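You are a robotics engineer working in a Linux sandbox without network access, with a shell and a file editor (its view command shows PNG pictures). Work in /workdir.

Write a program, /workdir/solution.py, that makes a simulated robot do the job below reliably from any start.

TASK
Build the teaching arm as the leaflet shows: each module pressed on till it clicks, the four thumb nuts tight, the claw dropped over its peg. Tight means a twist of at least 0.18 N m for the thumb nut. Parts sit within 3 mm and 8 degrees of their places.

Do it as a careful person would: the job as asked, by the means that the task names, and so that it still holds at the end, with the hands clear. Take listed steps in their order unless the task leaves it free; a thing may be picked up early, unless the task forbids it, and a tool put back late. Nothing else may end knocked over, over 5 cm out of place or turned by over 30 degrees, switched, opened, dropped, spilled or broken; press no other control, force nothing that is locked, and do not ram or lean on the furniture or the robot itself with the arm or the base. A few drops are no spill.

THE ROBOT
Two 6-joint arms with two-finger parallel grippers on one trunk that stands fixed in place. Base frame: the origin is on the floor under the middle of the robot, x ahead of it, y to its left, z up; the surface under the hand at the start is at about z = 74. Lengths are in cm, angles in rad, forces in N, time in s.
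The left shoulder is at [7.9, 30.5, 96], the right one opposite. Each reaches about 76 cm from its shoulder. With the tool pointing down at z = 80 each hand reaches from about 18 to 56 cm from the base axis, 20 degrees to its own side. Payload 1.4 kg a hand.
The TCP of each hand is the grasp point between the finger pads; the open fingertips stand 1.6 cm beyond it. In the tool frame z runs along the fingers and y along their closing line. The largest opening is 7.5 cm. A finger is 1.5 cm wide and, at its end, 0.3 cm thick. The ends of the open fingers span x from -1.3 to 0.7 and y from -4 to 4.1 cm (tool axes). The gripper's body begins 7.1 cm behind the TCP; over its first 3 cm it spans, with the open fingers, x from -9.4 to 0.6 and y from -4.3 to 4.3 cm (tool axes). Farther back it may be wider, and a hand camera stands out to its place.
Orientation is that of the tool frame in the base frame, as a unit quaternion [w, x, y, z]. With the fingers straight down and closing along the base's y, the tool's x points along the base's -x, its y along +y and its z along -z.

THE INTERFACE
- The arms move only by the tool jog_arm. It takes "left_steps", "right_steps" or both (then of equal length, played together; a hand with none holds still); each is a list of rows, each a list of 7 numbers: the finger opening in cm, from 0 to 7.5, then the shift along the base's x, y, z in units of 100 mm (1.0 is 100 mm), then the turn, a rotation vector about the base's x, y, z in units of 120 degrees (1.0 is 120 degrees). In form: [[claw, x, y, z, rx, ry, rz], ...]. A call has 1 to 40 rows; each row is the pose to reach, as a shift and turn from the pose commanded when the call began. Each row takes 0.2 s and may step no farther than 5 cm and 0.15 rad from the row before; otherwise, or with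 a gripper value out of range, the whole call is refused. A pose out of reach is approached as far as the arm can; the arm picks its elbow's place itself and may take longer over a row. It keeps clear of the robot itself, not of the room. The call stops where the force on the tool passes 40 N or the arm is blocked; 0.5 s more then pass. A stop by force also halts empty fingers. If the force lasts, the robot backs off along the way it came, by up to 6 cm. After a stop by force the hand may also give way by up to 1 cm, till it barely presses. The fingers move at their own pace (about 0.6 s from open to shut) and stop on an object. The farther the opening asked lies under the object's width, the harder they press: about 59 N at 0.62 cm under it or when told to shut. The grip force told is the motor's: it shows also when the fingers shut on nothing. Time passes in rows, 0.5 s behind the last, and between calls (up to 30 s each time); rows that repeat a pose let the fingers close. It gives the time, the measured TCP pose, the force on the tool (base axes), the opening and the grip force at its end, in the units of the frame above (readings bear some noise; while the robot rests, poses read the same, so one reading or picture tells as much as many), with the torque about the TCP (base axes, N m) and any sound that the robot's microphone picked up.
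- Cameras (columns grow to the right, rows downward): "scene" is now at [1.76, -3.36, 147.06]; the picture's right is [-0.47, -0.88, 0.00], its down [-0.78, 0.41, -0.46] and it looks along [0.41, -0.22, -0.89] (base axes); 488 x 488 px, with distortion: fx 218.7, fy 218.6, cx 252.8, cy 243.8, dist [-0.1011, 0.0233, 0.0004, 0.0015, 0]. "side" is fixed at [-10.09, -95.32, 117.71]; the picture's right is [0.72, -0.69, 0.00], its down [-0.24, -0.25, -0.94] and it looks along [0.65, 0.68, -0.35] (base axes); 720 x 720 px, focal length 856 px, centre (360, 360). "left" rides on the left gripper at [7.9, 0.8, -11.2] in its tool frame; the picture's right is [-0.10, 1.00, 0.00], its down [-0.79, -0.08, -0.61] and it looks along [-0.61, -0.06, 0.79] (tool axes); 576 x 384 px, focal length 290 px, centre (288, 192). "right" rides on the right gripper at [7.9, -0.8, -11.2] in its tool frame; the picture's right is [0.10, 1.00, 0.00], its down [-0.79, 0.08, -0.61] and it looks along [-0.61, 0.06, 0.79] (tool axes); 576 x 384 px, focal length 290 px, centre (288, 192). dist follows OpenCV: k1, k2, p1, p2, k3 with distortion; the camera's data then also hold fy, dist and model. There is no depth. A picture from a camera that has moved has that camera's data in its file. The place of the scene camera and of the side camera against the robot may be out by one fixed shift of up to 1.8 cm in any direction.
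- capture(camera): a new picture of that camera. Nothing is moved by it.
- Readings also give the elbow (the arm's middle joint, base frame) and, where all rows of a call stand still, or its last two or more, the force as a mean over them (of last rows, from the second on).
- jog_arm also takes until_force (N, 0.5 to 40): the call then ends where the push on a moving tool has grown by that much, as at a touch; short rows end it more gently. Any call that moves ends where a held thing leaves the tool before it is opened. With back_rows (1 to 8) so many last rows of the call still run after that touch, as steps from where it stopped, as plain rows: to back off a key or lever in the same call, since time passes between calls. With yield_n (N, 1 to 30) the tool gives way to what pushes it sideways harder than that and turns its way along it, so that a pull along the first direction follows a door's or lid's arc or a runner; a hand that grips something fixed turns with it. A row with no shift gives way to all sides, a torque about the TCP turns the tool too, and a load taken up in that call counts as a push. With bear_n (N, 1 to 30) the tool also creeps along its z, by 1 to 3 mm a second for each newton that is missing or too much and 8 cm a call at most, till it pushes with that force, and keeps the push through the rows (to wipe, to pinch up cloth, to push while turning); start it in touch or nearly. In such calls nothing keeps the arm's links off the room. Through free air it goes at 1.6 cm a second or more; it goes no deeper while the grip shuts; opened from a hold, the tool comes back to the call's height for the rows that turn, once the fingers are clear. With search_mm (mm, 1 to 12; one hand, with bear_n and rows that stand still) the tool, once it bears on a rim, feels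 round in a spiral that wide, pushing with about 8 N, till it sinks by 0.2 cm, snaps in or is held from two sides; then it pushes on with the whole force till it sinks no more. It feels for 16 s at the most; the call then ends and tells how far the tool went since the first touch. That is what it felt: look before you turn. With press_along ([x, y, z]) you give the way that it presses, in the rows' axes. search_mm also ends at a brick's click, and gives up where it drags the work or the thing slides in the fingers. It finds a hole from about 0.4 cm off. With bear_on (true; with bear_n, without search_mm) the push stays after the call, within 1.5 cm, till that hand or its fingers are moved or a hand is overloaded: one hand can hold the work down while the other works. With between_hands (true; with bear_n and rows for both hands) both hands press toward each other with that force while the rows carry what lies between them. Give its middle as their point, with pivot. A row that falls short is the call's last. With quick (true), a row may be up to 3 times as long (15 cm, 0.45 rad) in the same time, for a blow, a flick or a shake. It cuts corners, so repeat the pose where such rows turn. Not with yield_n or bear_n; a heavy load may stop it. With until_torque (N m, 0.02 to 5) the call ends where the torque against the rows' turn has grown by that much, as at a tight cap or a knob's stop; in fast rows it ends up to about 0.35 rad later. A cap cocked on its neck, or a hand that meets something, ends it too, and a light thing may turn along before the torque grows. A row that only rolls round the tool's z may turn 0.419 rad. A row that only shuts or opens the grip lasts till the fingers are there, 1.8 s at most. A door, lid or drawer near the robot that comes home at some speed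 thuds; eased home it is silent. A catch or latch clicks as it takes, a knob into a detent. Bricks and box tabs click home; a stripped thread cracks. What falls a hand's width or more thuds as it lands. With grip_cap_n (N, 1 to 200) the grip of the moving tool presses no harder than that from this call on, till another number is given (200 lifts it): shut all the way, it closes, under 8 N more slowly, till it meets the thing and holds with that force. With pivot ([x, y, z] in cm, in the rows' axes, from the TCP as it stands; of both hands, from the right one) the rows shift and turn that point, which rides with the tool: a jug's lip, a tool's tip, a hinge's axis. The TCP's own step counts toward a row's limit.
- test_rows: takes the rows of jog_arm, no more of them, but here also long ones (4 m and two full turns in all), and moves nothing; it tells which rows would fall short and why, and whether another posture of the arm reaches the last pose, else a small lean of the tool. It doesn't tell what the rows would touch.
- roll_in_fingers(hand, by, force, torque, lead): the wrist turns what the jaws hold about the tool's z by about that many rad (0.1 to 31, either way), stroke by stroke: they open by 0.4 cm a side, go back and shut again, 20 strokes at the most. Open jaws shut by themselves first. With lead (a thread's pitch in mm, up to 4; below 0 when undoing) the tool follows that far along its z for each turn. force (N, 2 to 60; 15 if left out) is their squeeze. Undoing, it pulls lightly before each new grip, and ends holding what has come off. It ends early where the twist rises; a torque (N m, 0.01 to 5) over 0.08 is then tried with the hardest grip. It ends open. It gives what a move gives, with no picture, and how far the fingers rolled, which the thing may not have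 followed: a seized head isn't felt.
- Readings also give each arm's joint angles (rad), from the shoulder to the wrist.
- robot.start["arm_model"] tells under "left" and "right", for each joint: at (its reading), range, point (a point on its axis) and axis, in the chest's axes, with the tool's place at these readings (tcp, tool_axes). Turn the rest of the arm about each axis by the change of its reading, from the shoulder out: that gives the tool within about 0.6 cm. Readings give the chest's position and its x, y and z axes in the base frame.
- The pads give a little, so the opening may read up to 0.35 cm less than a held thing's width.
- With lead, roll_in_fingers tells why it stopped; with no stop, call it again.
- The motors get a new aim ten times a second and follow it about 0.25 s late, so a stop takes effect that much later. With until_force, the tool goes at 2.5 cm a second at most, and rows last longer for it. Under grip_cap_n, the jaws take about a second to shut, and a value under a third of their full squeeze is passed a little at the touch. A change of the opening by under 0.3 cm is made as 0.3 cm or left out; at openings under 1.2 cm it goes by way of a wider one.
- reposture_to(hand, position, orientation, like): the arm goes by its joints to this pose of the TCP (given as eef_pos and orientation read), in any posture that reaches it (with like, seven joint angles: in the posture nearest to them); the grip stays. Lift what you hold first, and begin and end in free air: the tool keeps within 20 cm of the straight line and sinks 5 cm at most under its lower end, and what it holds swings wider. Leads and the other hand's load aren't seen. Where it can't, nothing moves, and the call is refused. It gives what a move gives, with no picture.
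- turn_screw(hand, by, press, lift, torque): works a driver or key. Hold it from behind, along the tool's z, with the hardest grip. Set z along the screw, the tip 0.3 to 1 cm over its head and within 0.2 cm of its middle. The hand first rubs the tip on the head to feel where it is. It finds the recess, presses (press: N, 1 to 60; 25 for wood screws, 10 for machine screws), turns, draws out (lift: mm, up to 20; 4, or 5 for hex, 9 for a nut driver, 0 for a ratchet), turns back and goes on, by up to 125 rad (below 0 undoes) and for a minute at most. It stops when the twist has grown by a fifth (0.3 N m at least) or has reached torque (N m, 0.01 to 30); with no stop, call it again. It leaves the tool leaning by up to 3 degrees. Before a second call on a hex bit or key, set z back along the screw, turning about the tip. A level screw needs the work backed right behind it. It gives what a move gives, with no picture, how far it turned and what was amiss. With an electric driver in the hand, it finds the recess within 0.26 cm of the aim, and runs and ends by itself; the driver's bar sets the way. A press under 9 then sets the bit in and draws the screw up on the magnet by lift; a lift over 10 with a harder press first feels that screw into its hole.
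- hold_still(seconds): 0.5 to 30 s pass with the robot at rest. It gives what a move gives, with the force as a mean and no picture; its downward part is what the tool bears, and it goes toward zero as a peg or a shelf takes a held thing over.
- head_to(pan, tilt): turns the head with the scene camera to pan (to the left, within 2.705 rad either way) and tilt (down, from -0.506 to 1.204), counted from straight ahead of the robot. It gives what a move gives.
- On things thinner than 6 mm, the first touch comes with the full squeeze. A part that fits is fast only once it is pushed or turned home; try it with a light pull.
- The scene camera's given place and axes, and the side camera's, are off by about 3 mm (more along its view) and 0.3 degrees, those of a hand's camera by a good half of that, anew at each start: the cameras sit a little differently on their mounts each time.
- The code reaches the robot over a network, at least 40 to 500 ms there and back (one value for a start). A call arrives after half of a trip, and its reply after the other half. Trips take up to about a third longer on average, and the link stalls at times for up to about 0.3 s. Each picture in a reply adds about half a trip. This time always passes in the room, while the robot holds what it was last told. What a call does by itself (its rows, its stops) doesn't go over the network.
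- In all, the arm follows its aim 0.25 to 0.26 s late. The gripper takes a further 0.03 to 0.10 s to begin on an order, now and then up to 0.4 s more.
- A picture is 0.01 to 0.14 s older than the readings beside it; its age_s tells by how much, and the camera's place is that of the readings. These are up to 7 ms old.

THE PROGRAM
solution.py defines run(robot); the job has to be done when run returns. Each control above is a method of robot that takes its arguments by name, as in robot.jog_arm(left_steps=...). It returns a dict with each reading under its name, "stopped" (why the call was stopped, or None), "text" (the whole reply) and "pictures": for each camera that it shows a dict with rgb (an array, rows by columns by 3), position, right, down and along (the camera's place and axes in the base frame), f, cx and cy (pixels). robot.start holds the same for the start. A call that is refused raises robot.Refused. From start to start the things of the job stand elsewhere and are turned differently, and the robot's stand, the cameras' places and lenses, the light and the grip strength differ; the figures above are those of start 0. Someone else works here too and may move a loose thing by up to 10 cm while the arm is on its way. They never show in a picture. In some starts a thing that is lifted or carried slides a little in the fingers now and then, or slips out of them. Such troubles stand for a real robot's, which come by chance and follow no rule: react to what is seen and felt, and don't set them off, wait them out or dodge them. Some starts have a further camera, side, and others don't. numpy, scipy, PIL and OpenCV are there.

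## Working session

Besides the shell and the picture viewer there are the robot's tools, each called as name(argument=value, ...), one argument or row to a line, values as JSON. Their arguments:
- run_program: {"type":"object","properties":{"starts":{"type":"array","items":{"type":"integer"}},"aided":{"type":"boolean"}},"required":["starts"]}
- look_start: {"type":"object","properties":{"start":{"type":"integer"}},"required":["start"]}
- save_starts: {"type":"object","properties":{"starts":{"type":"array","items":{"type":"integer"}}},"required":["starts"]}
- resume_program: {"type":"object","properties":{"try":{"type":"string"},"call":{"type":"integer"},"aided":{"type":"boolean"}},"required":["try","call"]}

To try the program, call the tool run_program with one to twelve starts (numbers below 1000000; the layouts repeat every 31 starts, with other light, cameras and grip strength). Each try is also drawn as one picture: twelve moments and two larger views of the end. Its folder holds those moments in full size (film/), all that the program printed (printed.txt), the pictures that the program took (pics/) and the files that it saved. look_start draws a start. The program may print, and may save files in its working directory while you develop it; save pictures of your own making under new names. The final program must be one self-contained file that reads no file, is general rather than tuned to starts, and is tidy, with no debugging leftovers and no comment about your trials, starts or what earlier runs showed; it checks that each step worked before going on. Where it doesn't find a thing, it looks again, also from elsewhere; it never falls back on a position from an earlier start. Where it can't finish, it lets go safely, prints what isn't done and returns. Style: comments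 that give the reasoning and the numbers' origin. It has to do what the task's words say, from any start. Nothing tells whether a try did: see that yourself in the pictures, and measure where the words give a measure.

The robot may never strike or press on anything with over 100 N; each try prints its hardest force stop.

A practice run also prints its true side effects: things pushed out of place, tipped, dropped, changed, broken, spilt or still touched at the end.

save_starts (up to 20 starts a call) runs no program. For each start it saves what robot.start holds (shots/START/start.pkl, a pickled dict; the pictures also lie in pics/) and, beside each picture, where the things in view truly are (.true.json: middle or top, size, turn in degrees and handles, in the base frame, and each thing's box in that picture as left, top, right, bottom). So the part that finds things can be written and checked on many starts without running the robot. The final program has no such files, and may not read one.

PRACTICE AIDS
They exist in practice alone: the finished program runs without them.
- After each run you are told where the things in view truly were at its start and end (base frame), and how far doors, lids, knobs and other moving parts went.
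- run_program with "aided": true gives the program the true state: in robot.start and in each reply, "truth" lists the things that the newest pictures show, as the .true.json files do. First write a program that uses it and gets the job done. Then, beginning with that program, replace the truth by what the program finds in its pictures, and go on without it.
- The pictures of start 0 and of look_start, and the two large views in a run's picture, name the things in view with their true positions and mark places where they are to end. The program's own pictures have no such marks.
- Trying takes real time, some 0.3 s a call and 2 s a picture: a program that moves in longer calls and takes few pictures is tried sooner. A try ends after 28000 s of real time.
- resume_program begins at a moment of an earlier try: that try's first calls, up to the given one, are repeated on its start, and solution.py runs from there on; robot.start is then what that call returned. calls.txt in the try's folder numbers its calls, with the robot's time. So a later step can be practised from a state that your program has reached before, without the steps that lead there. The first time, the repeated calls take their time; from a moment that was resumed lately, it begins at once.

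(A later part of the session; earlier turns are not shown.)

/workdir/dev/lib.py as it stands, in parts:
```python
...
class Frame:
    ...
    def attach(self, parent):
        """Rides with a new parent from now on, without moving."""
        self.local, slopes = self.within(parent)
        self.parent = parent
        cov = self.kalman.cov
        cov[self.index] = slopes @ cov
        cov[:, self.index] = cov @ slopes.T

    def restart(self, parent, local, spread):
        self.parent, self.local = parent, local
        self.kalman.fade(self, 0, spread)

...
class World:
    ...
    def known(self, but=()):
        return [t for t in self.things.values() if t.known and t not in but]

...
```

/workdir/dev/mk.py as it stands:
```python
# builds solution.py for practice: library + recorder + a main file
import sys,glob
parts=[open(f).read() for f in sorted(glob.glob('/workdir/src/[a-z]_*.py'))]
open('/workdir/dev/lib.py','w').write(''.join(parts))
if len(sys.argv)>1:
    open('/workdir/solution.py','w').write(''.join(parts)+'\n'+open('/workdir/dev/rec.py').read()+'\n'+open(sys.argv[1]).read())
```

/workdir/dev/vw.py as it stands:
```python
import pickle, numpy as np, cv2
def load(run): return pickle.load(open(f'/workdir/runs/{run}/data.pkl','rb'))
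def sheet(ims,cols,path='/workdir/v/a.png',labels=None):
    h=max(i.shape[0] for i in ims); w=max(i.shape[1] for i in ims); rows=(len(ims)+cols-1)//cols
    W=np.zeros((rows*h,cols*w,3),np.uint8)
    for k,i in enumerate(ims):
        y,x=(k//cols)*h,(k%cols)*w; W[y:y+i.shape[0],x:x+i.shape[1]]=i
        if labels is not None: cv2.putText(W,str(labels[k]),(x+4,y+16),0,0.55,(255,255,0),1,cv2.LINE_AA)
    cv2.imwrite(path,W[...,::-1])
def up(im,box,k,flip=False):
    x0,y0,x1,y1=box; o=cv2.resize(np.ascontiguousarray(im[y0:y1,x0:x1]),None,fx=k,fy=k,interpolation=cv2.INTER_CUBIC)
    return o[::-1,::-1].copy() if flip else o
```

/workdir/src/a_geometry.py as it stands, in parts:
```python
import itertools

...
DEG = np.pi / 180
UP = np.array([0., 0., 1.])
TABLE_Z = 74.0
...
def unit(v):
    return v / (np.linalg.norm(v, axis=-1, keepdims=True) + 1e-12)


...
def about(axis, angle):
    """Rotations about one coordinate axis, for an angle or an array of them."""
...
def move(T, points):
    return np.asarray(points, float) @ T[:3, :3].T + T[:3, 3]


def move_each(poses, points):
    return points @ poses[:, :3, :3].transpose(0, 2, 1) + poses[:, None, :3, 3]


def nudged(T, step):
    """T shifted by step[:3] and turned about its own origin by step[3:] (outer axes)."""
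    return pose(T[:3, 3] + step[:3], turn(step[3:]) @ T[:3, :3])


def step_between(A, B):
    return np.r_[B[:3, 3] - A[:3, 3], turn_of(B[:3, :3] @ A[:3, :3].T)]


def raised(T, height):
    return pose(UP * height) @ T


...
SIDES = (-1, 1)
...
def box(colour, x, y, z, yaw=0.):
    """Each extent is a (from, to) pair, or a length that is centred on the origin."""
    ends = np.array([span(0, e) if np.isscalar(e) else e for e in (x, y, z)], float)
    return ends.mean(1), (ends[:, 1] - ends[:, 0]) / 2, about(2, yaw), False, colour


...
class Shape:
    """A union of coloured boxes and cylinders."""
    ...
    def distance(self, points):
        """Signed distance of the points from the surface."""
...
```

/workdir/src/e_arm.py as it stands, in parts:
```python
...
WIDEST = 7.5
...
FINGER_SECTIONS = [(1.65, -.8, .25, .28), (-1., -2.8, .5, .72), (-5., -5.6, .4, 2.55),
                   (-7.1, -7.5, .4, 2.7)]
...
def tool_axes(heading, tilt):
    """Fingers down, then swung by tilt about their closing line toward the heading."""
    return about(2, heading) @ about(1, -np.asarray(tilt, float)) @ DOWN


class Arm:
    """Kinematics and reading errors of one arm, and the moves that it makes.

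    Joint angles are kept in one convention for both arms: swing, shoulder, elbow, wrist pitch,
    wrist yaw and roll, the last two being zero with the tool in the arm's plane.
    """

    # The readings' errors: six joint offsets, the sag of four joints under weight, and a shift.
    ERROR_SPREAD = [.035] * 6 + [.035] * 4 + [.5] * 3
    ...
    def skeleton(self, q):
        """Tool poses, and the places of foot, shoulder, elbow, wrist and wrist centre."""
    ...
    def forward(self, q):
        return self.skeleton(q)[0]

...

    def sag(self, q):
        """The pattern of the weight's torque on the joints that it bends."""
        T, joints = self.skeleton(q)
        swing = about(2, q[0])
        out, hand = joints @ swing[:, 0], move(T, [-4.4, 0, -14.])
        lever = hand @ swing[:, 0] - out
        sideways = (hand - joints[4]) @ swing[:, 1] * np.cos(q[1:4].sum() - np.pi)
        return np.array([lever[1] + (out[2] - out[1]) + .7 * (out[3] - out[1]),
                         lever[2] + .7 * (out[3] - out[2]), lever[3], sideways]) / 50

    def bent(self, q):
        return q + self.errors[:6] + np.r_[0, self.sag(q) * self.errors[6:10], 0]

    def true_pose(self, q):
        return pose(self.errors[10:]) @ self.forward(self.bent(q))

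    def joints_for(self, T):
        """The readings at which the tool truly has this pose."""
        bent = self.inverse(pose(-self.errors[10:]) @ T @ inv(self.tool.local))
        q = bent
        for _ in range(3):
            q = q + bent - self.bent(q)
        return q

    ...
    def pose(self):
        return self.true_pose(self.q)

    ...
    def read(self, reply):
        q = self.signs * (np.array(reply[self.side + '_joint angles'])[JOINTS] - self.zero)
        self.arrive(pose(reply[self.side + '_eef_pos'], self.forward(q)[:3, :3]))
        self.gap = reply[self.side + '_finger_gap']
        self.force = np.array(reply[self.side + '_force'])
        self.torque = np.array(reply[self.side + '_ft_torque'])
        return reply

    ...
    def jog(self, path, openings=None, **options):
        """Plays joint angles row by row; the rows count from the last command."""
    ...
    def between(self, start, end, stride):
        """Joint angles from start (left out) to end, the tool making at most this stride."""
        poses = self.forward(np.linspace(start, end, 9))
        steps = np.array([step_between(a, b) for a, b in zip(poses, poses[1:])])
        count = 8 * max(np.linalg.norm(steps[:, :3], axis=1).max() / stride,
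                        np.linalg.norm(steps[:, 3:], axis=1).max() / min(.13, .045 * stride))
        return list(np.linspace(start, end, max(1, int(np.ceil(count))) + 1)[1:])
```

```bash
cd /workdir/src; python - <<'E'
p='/workdir/src/e_arm.py'; s=open(p).read()
a=s.index("    def sag(self"); b=s.index("    def true_pose")
s=s[:a]+'''    def sag(self, q):
        """The pattern of the weight's torque on the shoulder, elbow and two wrist joints."""
        T, joints = self.skeleton(q)
        hand = T[..., :3, :] @ [-4.4, 0, -14., 1]
        places = np.concatenate([joints, hand[..., None, :]], -2) @ about(2, q[..., 0])
        _, shoulder, elbow, wrist, _, hand = np.moveaxis(places[..., 0], -1, 0)
        sideways = (places[..., 5, 1] - places[..., 4, 1]) * -np.cos(q[..., 1:4].sum(-1))
        return np.stack([hand + elbow + .7 * wrist - 2.7 * shoulder,
                         hand + .7 * wrist - 1.7 * elbow, hand - wrist, sideways], -1) / 50

    def bent(self, q):
        bent = q + self.errors[:6]
        bent[..., 1:5] += self.sag(q) * self.errors[6:10]
        return bent

'''+s[b:]
s=s.replace('''        return pose(self.errors[10:]) @ self.forward(self.bent(q))
''','''        return pose(self.errors[10:]) @ self.forward(self.bent(np.asarray(q)))
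''')
s+='''
    def creep(self, T, stride=1.2, **options):
        """A short straight move that allows for each joint's friction."""
        lag = np.clip(self.aim - self.q, -self.STICTION, self.STICTION)
        self.aim = self.q + lag
        start = self.tool.pose
        step = step_between(start, T)
        count = int(np.ceil(max(np.linalg.norm(step[:3]) / stride, np.linalg.norm(step[3:]) / .06,
                                1e-3)))
        path = self.joints_for(np.array([nudged(start, step * (k + 1) / count)
                                         for k in range(count)]))
        if not np.isfinite(path).all():
            raise Setback('the arm cannot reach that far')
        rows = []
        for before, q in zip(np.vstack([self.q, path]), path):
            lag = np.clip(lag + 5 * (q - before), -self.STICTION, self.STICTION)
            rows.append(q + lag)
        return self.jog(rows + rows[-1:], **options)

    def grip(self, opening, **options):
        return self.jog([self.aim] * 2, [opening] * 2, **options)
'''
s=s.replace("class Arm:",'''class Setback(Exception):
    """A step went wrong in a way that a fresh attempt may mend."""


class Arm:''')
open(p,'w').write(s)
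E
cat > g_plan.py <<'E'


# ---------------------------------------------------------------- keeping clear

def finger_points():
    sections = np.array(FINGER_SECTIONS)[::-1]
    points = []
    for z in (1.65, 1.1, .5, -.2, -1, -1.9, -2.9, -4, -5, -6, -7.1):
        x0, x1, thickness = (np.interp(z, sections[:, 0], sections[:, k]) for k in (1, 2, 3))
        count = int(np.ceil((x1 - x0) / (.7 - .12 * z))) + 1
        points += [(x, y, z) for x in np.linspace(x0, x1, count) for y in (0, thickness)]
    return np.array(points)


FINGER_POINTS = finger_points()
# Balls (x, y, z, radius) around the gripper's body, the wrist, the camera and its strut.
HAND_BALLS = np.array([(x, y, -8.8, 1.8) for x in (-7.8, -4.4, -1.) for y in (-2.8, 0, 2.8)]
                      + [(-4.4, 0, z, 3.8) for z in (-11.5, -15, -19)]
                      + [(x, 0, -13., 1.2) for x in (1, 3.5, 6)] + [(8.8, 0, -12.5, 2.9)])
PLATFORM = Shape([box(ANY, (-12, 15.5), 90., (82, 92))])       # what the arms are bolted to


def clearance(world, arm, qs, opening, ignore=(), load=None):
    """The free space around the arm at each set of joint angles, less a margin for errors.

    load is a carried thing's (shape, pose in the tool frame).
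    """
    qs = np.atleast_2d(qs)
    local = np.vstack([(FINGER_POINTS + [0, opening / 2, 0]) * [1, side, 1] for side in SIDES]
                      + [HAND_BALLS[:, :3]])
    radii = np.r_[np.zeros(2 * len(FINGER_POINTS)), HAND_BALLS[:, 3]]
    radii = radii + .04 * np.linalg.norm(local - [0, 0, 1.], axis=1)
    if load:
        skin = move(load[1], load[0].skin()[0][::4])
        local, radii = np.vstack([local, skin]), np.r_[radii, np.full(len(skin), .1)]
    points = move_each(arm.true_pose(qs) @ arm.tool.local, local)
    joints = arm.skeleton(arm.bent(qs))[1]
    links = np.array([[1, 0, 0], [.5, .5, 0], [.25, .75, 0], [0, 1, 0], [0, 0, 1]]) @ joints[:, 2:]
    points, radii = np.concatenate([points, links], 1), np.r_[radii, np.full(5, 6.)]
    free = points[..., 2] - TABLE_Z
    obstacles = [(t.shape, t.pose) for t in world.known(ignore) if t is not arm.held]
    for shape, T in obstacles + [(PLATFORM, np.eye(4))]:
        inside = (points - T[:3, 3]) @ T[:3, :3]
        near = np.maximum(shape.low - inside, inside - shape.high).max(-1) < radii + 4
        if near.any():
            free[near] = np.minimum(free[near], shape.distance(inside[near]))
    return np.minimum((free - radii).min(1), 4)


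def lifted(arm, q, level):
    """Joint angles with the tool raised to this level, drawn in where the reach needs it."""
    T = arm.true_pose(q)
    inward = unit((arm.foot - T[:3, 3]) * [1, 1, 0])
    shifts = np.outer(np.arange(0, 25, 1.5), inward) + UP * max(0, level - T[2, 3])
    options = arm.joints_for(pose(shifts) @ T @ arm.tool.local)
    return options[np.argmax(arm.room(options) > min(.08, arm.room(q) - .01))]


def travel(world, arm, goal, opening=None):
    """Moves to joint angles by the lowest of a few routes that keeps well clear of everything."""
    opening = arm.opening if opening is None else opening
    load = arm.held and (arm.held.shape, arm.held.local)
    heights = arm.true_pose([arm.q, goal])[:, 2, 3]
    routes = [[arm.q, goal]] + [[arm.q, lifted(arm, arm.q, level), lifted(arm, goal, level), goal]
                                for level in heights.min() + np.array([3, 6, 9, 13, 17, 22, 28])]
    best = None
    for route in routes:
        if not np.isfinite(route).all():
            continue
        path = np.array([route[0]] + [q for a, b in zip(route, route[1:])
                                      for q in arm.between(a, b, 1.2)])
        width = max(opening, arm.gap) if load is None else arm.gap
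        free = clearance(world, arm, path, width, load=load)
        hops = np.linalg.norm(np.diff(arm.true_pose(path)[:, :3, 3], axis=0), axis=1)
        run = np.r_[0, np.cumsum(hops)]
        # The ends may be tight, but the way has to open out from them.
        wanted = np.minimum(2.5, np.minimum(free[0] + .15 * run, free[-1] + .15 * (run[-1] - run)))
        shortfall = (wanted - free).max()
        if best is None or shortfall < best[0] - .1:
            best = shortfall, path, free
        if shortfall < .3:
            break
    shortfall, path, free = best
    if free.min() < min(0, free[0], free[-1]) - .1:
        raise Setback('there is no clear way')
    # The arm trails its aim and cuts corners, so it goes slowly where there is little room.
    rows, k = [], 0
    while k < len(path) - 1:
        k = min(k + int(np.clip(free[max(0, k - 3):k + 5].min(), 1, 3)), len(path) - 1)
        rows.append(path[k])
    reply = arm.jog(rows + rows[-1:] * 2, [opening] * (len(rows) + 2))
    if reply['stopped']:
        raise Setback('the arm was stopped on its way: ' + reply['stopped'])


# ---------------------------------------------------------------- choosing grips

PAD = np.array([-.4, 0, .9])        # the middle of a fingertip's pad, in the tool frame
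STUDS = [(x, y) for y in (3.6, -3.6) for x in (-8.7, .3)]


class Part:
    """How a part goes on: onto what, where, how deep it slides in, and how it can be gripped.

    A hold is (closing direction in degrees or None if round, x, y, width, least height of the
    fingertips, best height of the pad).
    """

    def __init__(self, name, host, place, depth, holds):
        self.name, self.host, self.seat, self.depth, self.holds = name, host, pose(place), depth, holds


PARTS = [
    Part('board', 'base', (6.79, 3.02, 1.4), .5, [(0, 0, 0, 5.6, .6, 0), (90, 0, 0, 4., .6, 0)]),
    Part('battery', 'base', (6.79, -3.79, 1.4), .5, [(0, 0, 0, 5.6, .7, 0), (90, 0, 0, 3., .7, 0)]),
    Part('servo', 'base', (-4.21, 0, 1.4), .5, [(0, 0, 0, 4., .9, 2.2), (90, 0, 0, 2., .9, 2.2)]),
    Part('radio', 'board', (1.39, 0, 1.7), .65, [(0, 0, 0, 1.4, .3, 0), (90, 0, 0, 2.4, .3, 0)]),
    *[Part(f'spacer {n + 1}', 'base', (x, y, 1.4), 5., [(None, 0, 0, 1.4, 1., 2.6)])
      for n, (x, y) in enumerate(STUDS)],
    Part('deck', 'base', (-4.2, 0, 5.2), 1.45, [(90, 0, 0, 5.2, -.6, .3)]
         + [(0, x, y, 2.2, -.6, .3) for x in (-4.5, 4.5) for y in (-3.8, 3.8)]),
    *[Part(f'nut {n + 1}', 'base', (x, y, 5.8), .6, [(None, 0, 0, 2.6, .2, 0)])
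      for n, (x, y) in enumerate(STUDS)],
    Part('disc', 'servo', (0, 0, 4.42), .85, [(None, 0, 0, 5.2, .2, 0)]),
    Part('shoulder', 'disc', (0, 0, 1.3), .9, [(0, 0, 0, 4.2, .5, 1.8), (90, 0, 0, 2.85, .5, 2.1)]),
    Part('upper', 'shoulder', (0, 0, 3.4), .9, [(0, 0, 0, 3., .4, 1.4), (90, 0, 0, 3., .5, 2.5)]),
    Part('elbow', 'upper', (0, 0, 5.8), .9, [(0, 0, 0, 3.2, .4, 1.5), (90, 0, 0, 2.45, .4, 1.7)]),
    Part('forearm', 'elbow', (0, 0, 2.7), .9, [(90, .3, 0, 2.4, .25, 0), (0, 0, 0, 1.36, 1.85, 0)]),
    Part('head', 'forearm', (0, 0, 1.75), .9, [(90, 0, 0, 2.6, .3, 1.3), (0, .24, 0, 2.7, .4, 1.6)]),
    Part('claw', 'forearm', (7.5, 0, .45), .9, [(90, -.2, 0, 3.35, .3, 0), (0, 0, 0, 3., 1.35, 0)]),
]


class Grip:
    """One way to hold a part: the tool's pose in the part's frame, and the hold that it uses."""

    def __init__(self, hold, heading, tilt):
        self.closing, x, y, self.width, floor, best = hold
        self.heading, self.tilt = heading, tilt
        R = tool_axes(heading, tilt)
        tips = (np.array([[-.9, 0, 1.65], [.4, 0, 1.65]]) - PAD) @ R[2]
        self.centre = np.array([x, y, max(best, floor - tips.min())])
        self.pose = pose(self.centre - R @ PAD, R)


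def grips_of(part):
    for hold in part.holds:
        headings = (np.arange(0, 360, 15) if hold[0] is None else hold[0] + np.array([90, 270]))
        for heading, tilt in itertools.product(headings, range(-20, 61, 5)):
            yield Grip(hold, heading * DEG, tilt * DEG)


def strain(arm, poses, rise):
    """How awkward it is to go straight up by rise from these tool poses; inf if impossible."""
    qs = np.array([arm.joints_for(raised(poses, height)) for height in (-.5, rise)])
    room = arm.room(qs).min(0)
    cost = (np.maximum(.3 - room, 0) * 6) ** 2 + .3 * np.nan_to_num(qs[0, :, 4:] ** 2).sum(1)
    return np.where(room > .05, cost, np.inf)


def elbow_room(world, arm, thing, T, grip, rise, spares):
    """The widest of these extra openings with which the hand has room, and how much it has."""
    qs = arm.joints_for(np.array([raised(T, h) for h in (0, .3 * rise, .6 * rise, rise)]))
    for spare in spares:
        opening = min(grip.width + spare, WIDEST)
        free = clearance(world, arm, qs, opening, ignore=[thing]).min()
        if free > .05:
            break
    return opening, free


def plan_move(world, part, source, target, rise, arms=None):
    """The easiest arm and grip for taking a part from one pose to another: a Plan, or None."""
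    thing, grips = world[part.name], list(grips_of(part))
    poses = np.array([grip.pose for grip in grips])
    tilts = np.array([grip.tilt for grip in grips])
    # A part that is round all over may arrive turned any way.
    spins = about(2, np.arange(0, 360, 15) * DEG) if thing.kind in ('nut', 'spacer') else [np.eye(3)]
    options = []
    for arm in arms or world.arms:
        cost = strain(arm, source @ poses, 4.5) + 2.5 * (tilts - 10 * DEG) ** 2
        cost += [.5 * (grip.width != part.holds[0][3]) for grip in grips]
        for spin in spins:
            total = cost + strain(arm, target @ pose(R=spin) @ poses, rise)
            options += [(c, arm, g, pose(R=spin)) for c, g in zip(total, grips) if np.isfinite(c)]
    best, checked = None, {}
    for cost, arm, grip, spin in sorted(options, key=lambda option: option[0])[:400]:
        if best and cost > best.cost:
            break
        if (arm, grip) not in checked:
            checked[arm, grip] = elbow_room(world, arm, thing, source @ grip.pose, grip, 4.5,
                                            (2.4, 1.6, 1.1))
        opening, free = checked[arm, grip]
        if free < 0:
            continue
        release, free_there = elbow_room(world, arm, thing, target @ spin @ grip.pose, grip, rise,
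                                         (1.4, .9))
        cost += .6 * (2.4 + grip.width - opening) + 3 * max(0, .2 - min(free, free_there))
        if free_there > 0 and (not best or cost < best.cost):
            best = Plan(cost, arm, grip, spin, opening, release)
    return best


Plan = collections.namedtuple('Plan', 'cost arm grip spin opening release')
E
sed -i 's/^import itertools/import collections\nimport itertools/' a_geometry.py
cd ../dev; python mk.py; cat > t_plan.py <<'E'
from tools import *
print(' '.join(f'{p.name[:6]+p.name[-1]:>11}' for p in PARTS))
for s in map(int,sys.argv[1:]):
    W,_=pickle.load(open(f'sv{s}.pkl','rb')); t0=time.time(); o=[]
    for p in PARTS:
        t=W[p.name]; tgt=W[p.host].pose@p.seat; pl=plan_move(W,p,t.pose,tgt,p.depth+2.5)
        o.append('%11s'%('-' if not pl else '%s%d/%d/%.1f'%(pl.arm.side[0],pl.grip.heading/DEG,round(pl.grip.tilt/DEG),pl.cost)))
        if p.name=='deck': W['stand'].attach(None)
        t.restart(W[p.host],p.seat,np.zeros(6))
    print(' '.join(o),s,round(time.time()-t0))
E
python t_plan.py 1 2 3 5 7 > a.txt & python t_plan.py 9 14 17 21 26 29 >b.txt; wait; cat a.txt; tail -n +2 b.txt
```

```text
     boardd     battery      servoo      radioo     spacer1     spacer2     spacer3     spacer4       deckk      nut 11      nut 22      nut 33      nut 44       discc     shouldr      upperr      elboww     forearm       headd       claww
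 r90/10/0.3  r90/10/0.3  l90/40/1.4  r90/10/0.2  l75/30/0.3 r150/45/1.0  l90/20/0.1  l90/35/0.5           -  l75/30/0.3 r150/40/0.7  l90/20/0.1  l90/35/0.5  r90/20/0.5  r90/15/0.2  r90/25/0.2           -  r90/30/1.0           -  r90/40/1.3 1 2
 r90/30/0.7  r90/15/0.4  l90/15/0.2  r90/30/0.5 l105/20/0.2 l119/30/0.3 l119/10/0.0 l119/15/0.0  l90/15/0.6 l119/20/0.1 l119/30/0.3 l119/10/0.0 l135/15/0.0  l45/20/0.5  r90/45/1.7  r90/45/1.7  l90/40/1.6           -  l90/35/1.1  r90/45/1.6 2 2
 r90/10/0.4  r90/10/0.5  l90/25/0.3  r90/10/0.0  l75/25/0.2  l75/35/0.5  l90/15/0.0  l90/25/0.2  l90/15/0.6  l75/25/0.2  l75/35/0.5  l90/10/0.0  l90/20/0.2 r119/20/0.5  r90/20/0.2  r90/25/0.3  l90/35/0.6  r90/35/1.3  l90/40/1.4  r90/45/1.7 3 2
 r90/15/0.4  r90/10/0.5  r90/20/0.2  r90/15/0.1 l105/30/0.4 l105/40/0.9 l119/20/0.1 l119/30/0.3  l90/20/0.7 l105/30/0.3 l105/40/0.8 l119/20/0.1 l119/30/0.3 r105/25/0.6  r90/25/0.3  r90/30/0.4  l90/45/1.1  r90/40/1.3  l90/45/2.3  r90/30/0.9 5 2
 r90/10/0.4  r90/10/0.4  l90/20/0.2  r90/30/1.3  l75/25/0.2  l90/35/0.5  l90/10/0.0  l90/20/0.1  l90/15/0.6  l75/25/0.2  l75/35/0.5  l90/10/0.0  l90/20/0.1 r119/15/0.5  r90/15/0.2  r90/20/0.3  l90/35/0.6  r90/35/1.2  l90/45/2.4  r90/50/2.3 7 2
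 r90/10/0.5  r90/10/0.5  r90/20/0.4   r90/5/0.3  l59/35/0.5  l75/40/0.7  l75/20/0.1  l75/25/0.2  l90/20/0.6  l59/35/0.5  l59/40/0.7  l75/20/0.1  l75/25/0.2 r135/20/0.5  r90/25/0.5  r90/25/0.6           - r180/45/3.5           -  r90/40/1.5 9 2
 r90/20/0.6  r90/10/0.4  l90/10/0.2  r90/20/0.6  l75/15/0.0  l90/20/0.1  l90/10/0.0 l105/10/0.0  l90/10/0.7  l75/15/0.0  l90/20/0.1 l105/10/0.0 l105/10/0.0 r119/30/0.7  r90/35/0.6  r90/35/0.9  l90/20/0.2  r90/50/2.0  l90/45/1.7  r90/45/1.8 14 2
 r90/25/0.5  r90/10/0.3  r90/30/0.6  r90/25/0.3  l75/30/0.3  l90/40/0.7  l90/20/0.1 l105/30/0.3  l90/20/0.7  l75/30/0.3  l90/40/0.7  l90/15/0.1 l105/30/0.3 r119/30/0.6  r90/45/1.9  r90/35/0.7           -  r90/45/1.6           -  r90/35/1.2 17 2
 r90/15/0.6  l90/20/0.7  l90/20/0.1  r90/10/0.1 l105/25/0.2 l105/30/0.4 l119/10/0.0 l119/20/0.1  l90/25/0.7 l105/25/0.2 l119/30/0.3 l119/10/0.0 l119/15/0.1 r135/25/0.6  r90/35/0.8  r90/40/1.0  l90/30/0.3  r90/50/2.3  l90/45/1.5  r90/50/2.0 21 2
 r90/15/0.3  r90/10/0.3  l90/25/0.5  r90/15/0.0  l75/25/0.2  l90/35/0.6  l90/15/0.0  l90/25/0.2  l90/10/0.7  l75/25/0.2  l75/35/0.5  l90/10/0.0 l105/25/0.2 r119/20/0.5  r90/20/0.2  r90/25/0.3  l90/40/1.0  r90/35/1.1  l90/45/1.9           - 26 2
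 r90/10/0.3  r90/10/0.4  l90/20/0.2  r90/10/0.1  l75/20/0.1  l75/30/0.4  l75/10/0.0  l90/20/0.1  l90/25/0.8  l59/20/0.1  l75/30/0.4  l75/10/0.0  l90/20/0.1 r105/15/0.6  r90/20/0.2  r90/20/0.2  l90/30/0.6  r90/35/1.2  l90/40/1.4  r90/35/1.2 29 2
```

```bash
cd /workdir; ls; ls src dev; wc -l src/*.py; cat src/a_geometry.py
```

```text
dev
pics
runs
shots
solution.py
src
start0
v
dev:
__pycache__
a.txt
arm.py
b.txt
ba0.py
ba1.py
ba2.py
cam0_0.pkl
cam0_18.pkl
cam0_24.pkl
col.json
col.py
col0.json
col2.py
coldata.pkl
coldata2.pkl
core.py
fr.py
kin.py
kk.py
leaf.py
lib.py
m_survey.py
mk.py
par.json
rec.py
shapes.py
state.pkl
sv1.pkl
sv11.pkl
sv14.pkl
sv17.pkl
sv2.pkl
sv21.pkl
sv26.pkl
sv29.pkl
sv3.pkl
sv5.pkl
sv7.pkl
sv9.pkl
sv_sum.py
t1.py
t_plan.py
t_survey.py
tools.py
vis.py
vw.py

src:
a_geometry.py
b_shapes.py
c_vision.py
d_belief.py
e_arm.py
f_world.py
g_plan.py
  267 src/a_geometry.py
   56 src/b_shapes.py
  198 src/c_vision.py
  184 src/d_belief.py
  238 src/e_arm.py
  159 src/f_world.py
  204 src/g_plan.py
 1306 total
import collections
import itertools

import cv2
import numpy as np
from scipy.spatial import ConvexHull

DEG = np.pi / 180
UP = np.array([0., 0., 1.])
TABLE_Z = 74.0


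# ---------------------------------------------------------------- geometry

def unit(v):
    return v / (np.linalg.norm(v, axis=-1, keepdims=True) + 1e-12)


def cross_matrix(v):
    return np.array([[0, -v[2], v[1]], [v[2], 0, -v[0]], [-v[1], v[0], 0]])


def turn(vector):
    return cv2.Rodrigues(np.array(vector, float))[0]


def turn_of(rotation):
    return cv2.Rodrigues(np.ascontiguousarray(rotation, float))[0].ravel()


def about(axis, angle):
    """Rotations about one coordinate axis, for an angle or an array of them."""
    i, j = (axis + 1) % 3, (axis + 2) % 3
    R = np.zeros(np.shape(angle) + (3, 3))
    R[..., axis, axis] = 1
    R[..., i, i] = R[..., j, j] = np.cos(angle)
    R[..., j, i] = np.sin(angle)
    R[..., i, j] = -np.sin(angle)
    return R


def pose(place=(0, 0, 0), R=None, yaw=0.):
    """A 4 x 4 pose; places and rotations may be stacked."""
    R = about(2, yaw) if R is None else R
    T = np.zeros(np.broadcast_shapes(np.shape(place)[:-1], R.shape[:-2]) + (4, 4))
    T[..., :3, :3], T[..., :3, 3], T[..., 3, 3] = R, place, 1
    return T


def inv(T):
    return np.linalg.inv(T)


def move(T, points):
    return np.asarray(points, float) @ T[:3, :3].T + T[:3, 3]


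def move_each(poses, points):
    return points @ poses[:, :3, :3].transpose(0, 2, 1) + poses[:, None, :3, 3]


def nudged(T, step):
    """T shifted by step[:3] and turned about its own origin by step[3:] (outer axes)."""
    return pose(T[:3, 3] + step[:3], turn(step[3:]) @ T[:3, :3])


def step_between(A, B):
    return np.r_[B[:3, 3] - A[:3, 3], turn_of(B[:3, :3] @ A[:3, :3].T)]


def raised(T, height):
    return pose(UP * height) @ T


def yaw_of(T):
    return np.arctan2(T[1, 0], T[0, 0])


def lean_of(T):
    return np.arccos(np.clip(T[2, 2], -1, 1))


def nearest_rotation(M):
    U, _, V = np.linalg.svd(M)
    return U @ V


# ---------------------------------------------------------------- solids

(ANY, TABLE, BLACK, SLATE, GREY, WHITE, ORANGE, GOLD, GREEN, RED, BLUE, ALU, STEEL,
 FINGER) = range(14)
CUBE = np.array(list(itertools.product((-1., 1.), repeat=3)))
SIDES = (-1, 1)


def span(middle, length):
    return middle - length / 2, middle + length / 2


def box(colour, x, y, z, yaw=0.):
    """Each extent is a (from, to) pair, or a length that is centred on the origin."""
    ends = np.array([span(0, e) if np.isscalar(e) else e for e in (x, y, z)], float)
    return ends.mean(1), (ends[:, 1] - ends[:, 0]) / 2, about(2, yaw), False, colour


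def rod(colour, diameter, x, y, z):
    """A cylinder along the axis whose extent is a (from, to) pair."""
    axis = [np.isscalar(e) for e in (x, y, z)].index(False)
    start, end = (x, y, z)[axis]
    half = np.array([diameter, diameter, abs(end - start)]) / 2
    middle = np.array([np.mean(e) for e in (x, y, z)])
    return middle, half, np.roll(np.eye(3), axis + 1, 0), True, colour


class Shape:
    """A union of coloured boxes and cylinders."""

    def __init__(self, solids):
        self.solids = solids
        self.centre, self.half, self.axes, self.round, self.colour = map(np.array, zip(*solids))
        corners = CUBE * self.half[:, None] @ self.axes.transpose(0, 2, 1) + self.centre[:, None]
        self.low, self.high = corners.min((0, 1)), corners.max((0, 1))
        self.middle = (self.low + self.high) / 2
        self.radius = np.linalg.norm(self.high - self.low) / 2
        self._skin = None

    def placed(self, T):
        return [(move(T, c), h, T[:3, :3] @ R, *rest) for c, h, R, *rest in self.solids]

    def distance(self, points):
        """Signed distance of the points from the surface."""
        local = (points - self.centre[:, None]) @ self.axes
        radial = np.linalg.norm(local[self.round, :, :2], axis=2)
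        local[self.round, :, 0] = radial
        local[self.round, :, 1] = 0
        beyond = np.abs(local) - self.half[:, None]
        return (np.linalg.norm(np.maximum(beyond, 0), axis=2) + np.minimum(beyond.max(2), 0)).min(0)

    def cast(self, eye, rays):
        """Ray parameter, colour and normal at the first hit of each ray."""
        o = np.einsum('mji,mj->mi', self.axes, eye - self.centre)[:, :, None].astype('f4')
        d = (self.axes.transpose(0, 2, 1) @ rays.T).astype('f4') + 1e-9
        half = self.half[:, :, None].astype('f4')
        middle, width = -o / d, np.abs(half / d)
        near, far = middle - width, middle + width
        r = self.round
        if r.any():
            a = d[r, 0] ** 2 + d[r, 1] ** 2
            b = -(o[r, 0] * d[r, 0] + o[r, 1] * d[r, 1]) / a
            c = (half[r, 0] ** 2 - (o[r, 0] + b * d[r, 0]) ** 2 - (o[r, 1] + b * d[r, 1]) ** 2) / a
            root = np.sign(c) * np.sqrt(np.abs(c))
            near[r, 0] = near[r, 1] = b - root
            far[r, 0] = far[r, 1] = b + root
        t = near.max(1)
        t[(t > far.min(1)) | (t < 0)] = np.inf
        solid, ray = t.argmin(0), np.arange(len(rays))
        t, face = t[solid, ray], near[solid, :, ray].argmax(1)
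        normal = np.zeros((len(rays), 3))
        normal[ray, face] = -np.sign(d[solid, face, ray])
        wall = r[solid] & (face < 2) & np.isfinite(t)
        s = solid[wall]
        normal[wall, :2] = unit(o[s, :2, 0] + t[wall, None] * d[s, :2, ray[wall]])
        return t, self.colour[solid], np.einsum('nij,nj->ni', self.axes[solid], normal)

    def outline(self, eye, spacing):
        """Points and directions along the edges and rims that face the eye."""
        points, directions, owners = [], [], []
        for k, (centre, half, axes, is_round, _) in enumerate(self.solids):
            e = axes.T @ (eye - centre)
            found, lines = [], []
            if is_round:
                count = max(8, int(2 * np.pi * half[0] / spacing))
                ring = about(2, np.arange(count) * 2 * np.pi / count)
                for end in SIDES:
                    seen = (end * e[2] > half[2]) | (ring[:, :, 0] @ e > half[0])
                    if half[2] > .03 or end * e[2] > 0:
                        found.append((ring[seen, :, 0] + end * UP, ring[seen, :, 1]))
                off_axis = np.hypot(e[0], e[1])
                if off_axis > 1.05 * half[0]:
                    for side in SIDES:
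                        angle = np.arctan2(e[1], e[0]) + side * np.arccos(half[0] / off_axis)
                        lines.append((2, about(2, angle)[:, 0]))
            else:
                for axis, a, b in itertools.product(range(3), SIDES, SIDES):
                    i, j = (axis + 1) % 3, (axis + 2) % 3
                    doubled = (half[i] < .03 and a * e[i] < 0) or (half[j] < .03 and b * e[j] < 0)
                    if (a * e[i] > half[i] or b * e[j] > half[j]) and not doubled:
                        lines.append((axis, np.roll([0., a, b], axis)))
            for axis, through in lines:
                count = int(2 * half[axis] / spacing + .5)
                along = np.tile(np.eye(3)[axis], (count, 1))
                found.append((through + along * (2 * np.arange(count)[:, None] + 1 - count)
                              / max(count, 1), along))
            for spots, along in found:
                points.append(centre + spots * half @ axes.T)
                directions.append(along @ axes.T)
                owners += [k] * len(spots)
        self.owners = np.array(owners)
        return np.vstack(points), np.vstack(directions)

    def skin(self):
        """Points on the outer surface: places, normals, colours and the area of each."""
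        if self._skin is None:
            spacing = .16 * self.radius ** .85
            patches = []
            for centre, half, axes, is_round, colour in self.solids:
                ticks = [np.linspace(-1, 1, n) * (h - .08) if n > 1 else np.zeros(1)
                         for h, n in zip(half, (2 * half / spacing + 1).astype(int))]
                faces = []
                for axis, side in itertools.product([2] if is_round else range(3), SIDES):
                    grid = [[side * half[i]] if i == axis else ticks[i] for i in range(3)]
                    spots = np.array(list(itertools.product(*grid)))
                    area = 4 * half.prod() / half[axis] / len(spots)
                    if is_round:
                        spots = spots[np.hypot(spots[:, 0], spots[:, 1]) < half[0]]
                    faces.append((spots, side * np.eye(3)[axis], area))
                count = max(6, 3 * len(ticks[0])) if is_round else 0
                for out in about(2, np.arange(count) * 2 * np.pi / max(count, 1))[:, :, 0]:
                    faces.append((out * half[0] + np.outer(ticks[2], UP), out,
                                  4 * np.pi * half[0] * half[2] / count / len(ticks[2])))
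                for spots, normal, area in faces:
                    patches += [(centre + axes @ s, axes @ normal, colour, area) for s in spots]
            places, normals, colours, areas = map(np.array, zip(*patches))
            outer = self.distance(places + .05 * normals) > .03
            self._skin = places[outer], normals[outer], colours[outer], areas[outer]
        return self._skin


class Wedge:
    """A stretch of a finger: the convex hull of two rectangular sections."""

    def __init__(self, first, second):
        self.ends = np.array([first, second], float)
        corners = self.ends.reshape(-1, 3)
        self.planes = np.unique(ConvexHull(corners).equations.round(6), axis=0)
        self.middle = corners.mean(0)
        self.radius = np.linalg.norm(corners - self.middle, axis=1).max()

    def cast(self, eye, rays):
        slope = rays @ self.planes[:, :3].T + 1e-12
        t = -(self.planes[:, :3] @ eye + self.planes[:, 3]) / slope
        near = np.where(slope < 0, t, -np.inf)
        face, far = near.argmax(1), np.where(slope > 0, t, np.inf).min(1)
        t = near.max(1)
        t[(t > far) | (t < 0)] = np.inf
        return t, np.full(len(rays), FINGER), self.planes[face, :3]


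def cast(items, rays, table):
    """Depth, colour, normal and item index that each ray meets (all in camera axes)."""
    depth = (table[:3, 2] @ table[:3, 3]) / (rays @ table[:3, 2] + 1e-12)
    depth[depth < 0] = np.inf
    colour = np.where(depth < 200, TABLE, ANY)
    normal = np.tile(table[:3, 2], (len(rays), 1))
    item = np.full(len(rays), -1)
    heading = unit(rays)
    for k, (shape, T) in enumerate(items):
        middle = move(T, shape.middle)
        along = heading @ middle
        near = (middle @ middle - along ** 2 < shape.radius ** 2) & (along > -shape.radius)
        if near.any():
            i = np.flatnonzero(near)
            t, c, n = shape.cast(-T[:3, 3] @ T[:3, :3], rays[i] @ T[:3, :3])
            hit = np.isfinite(t) & (t < depth[i] + 1e-3)
            i = i[hit]
            depth[i], colour[i], normal[i], item[i] = t[hit], c[hit], n[hit] @ T[:3, :3].T, k
    return depth, colour, normal, item
```

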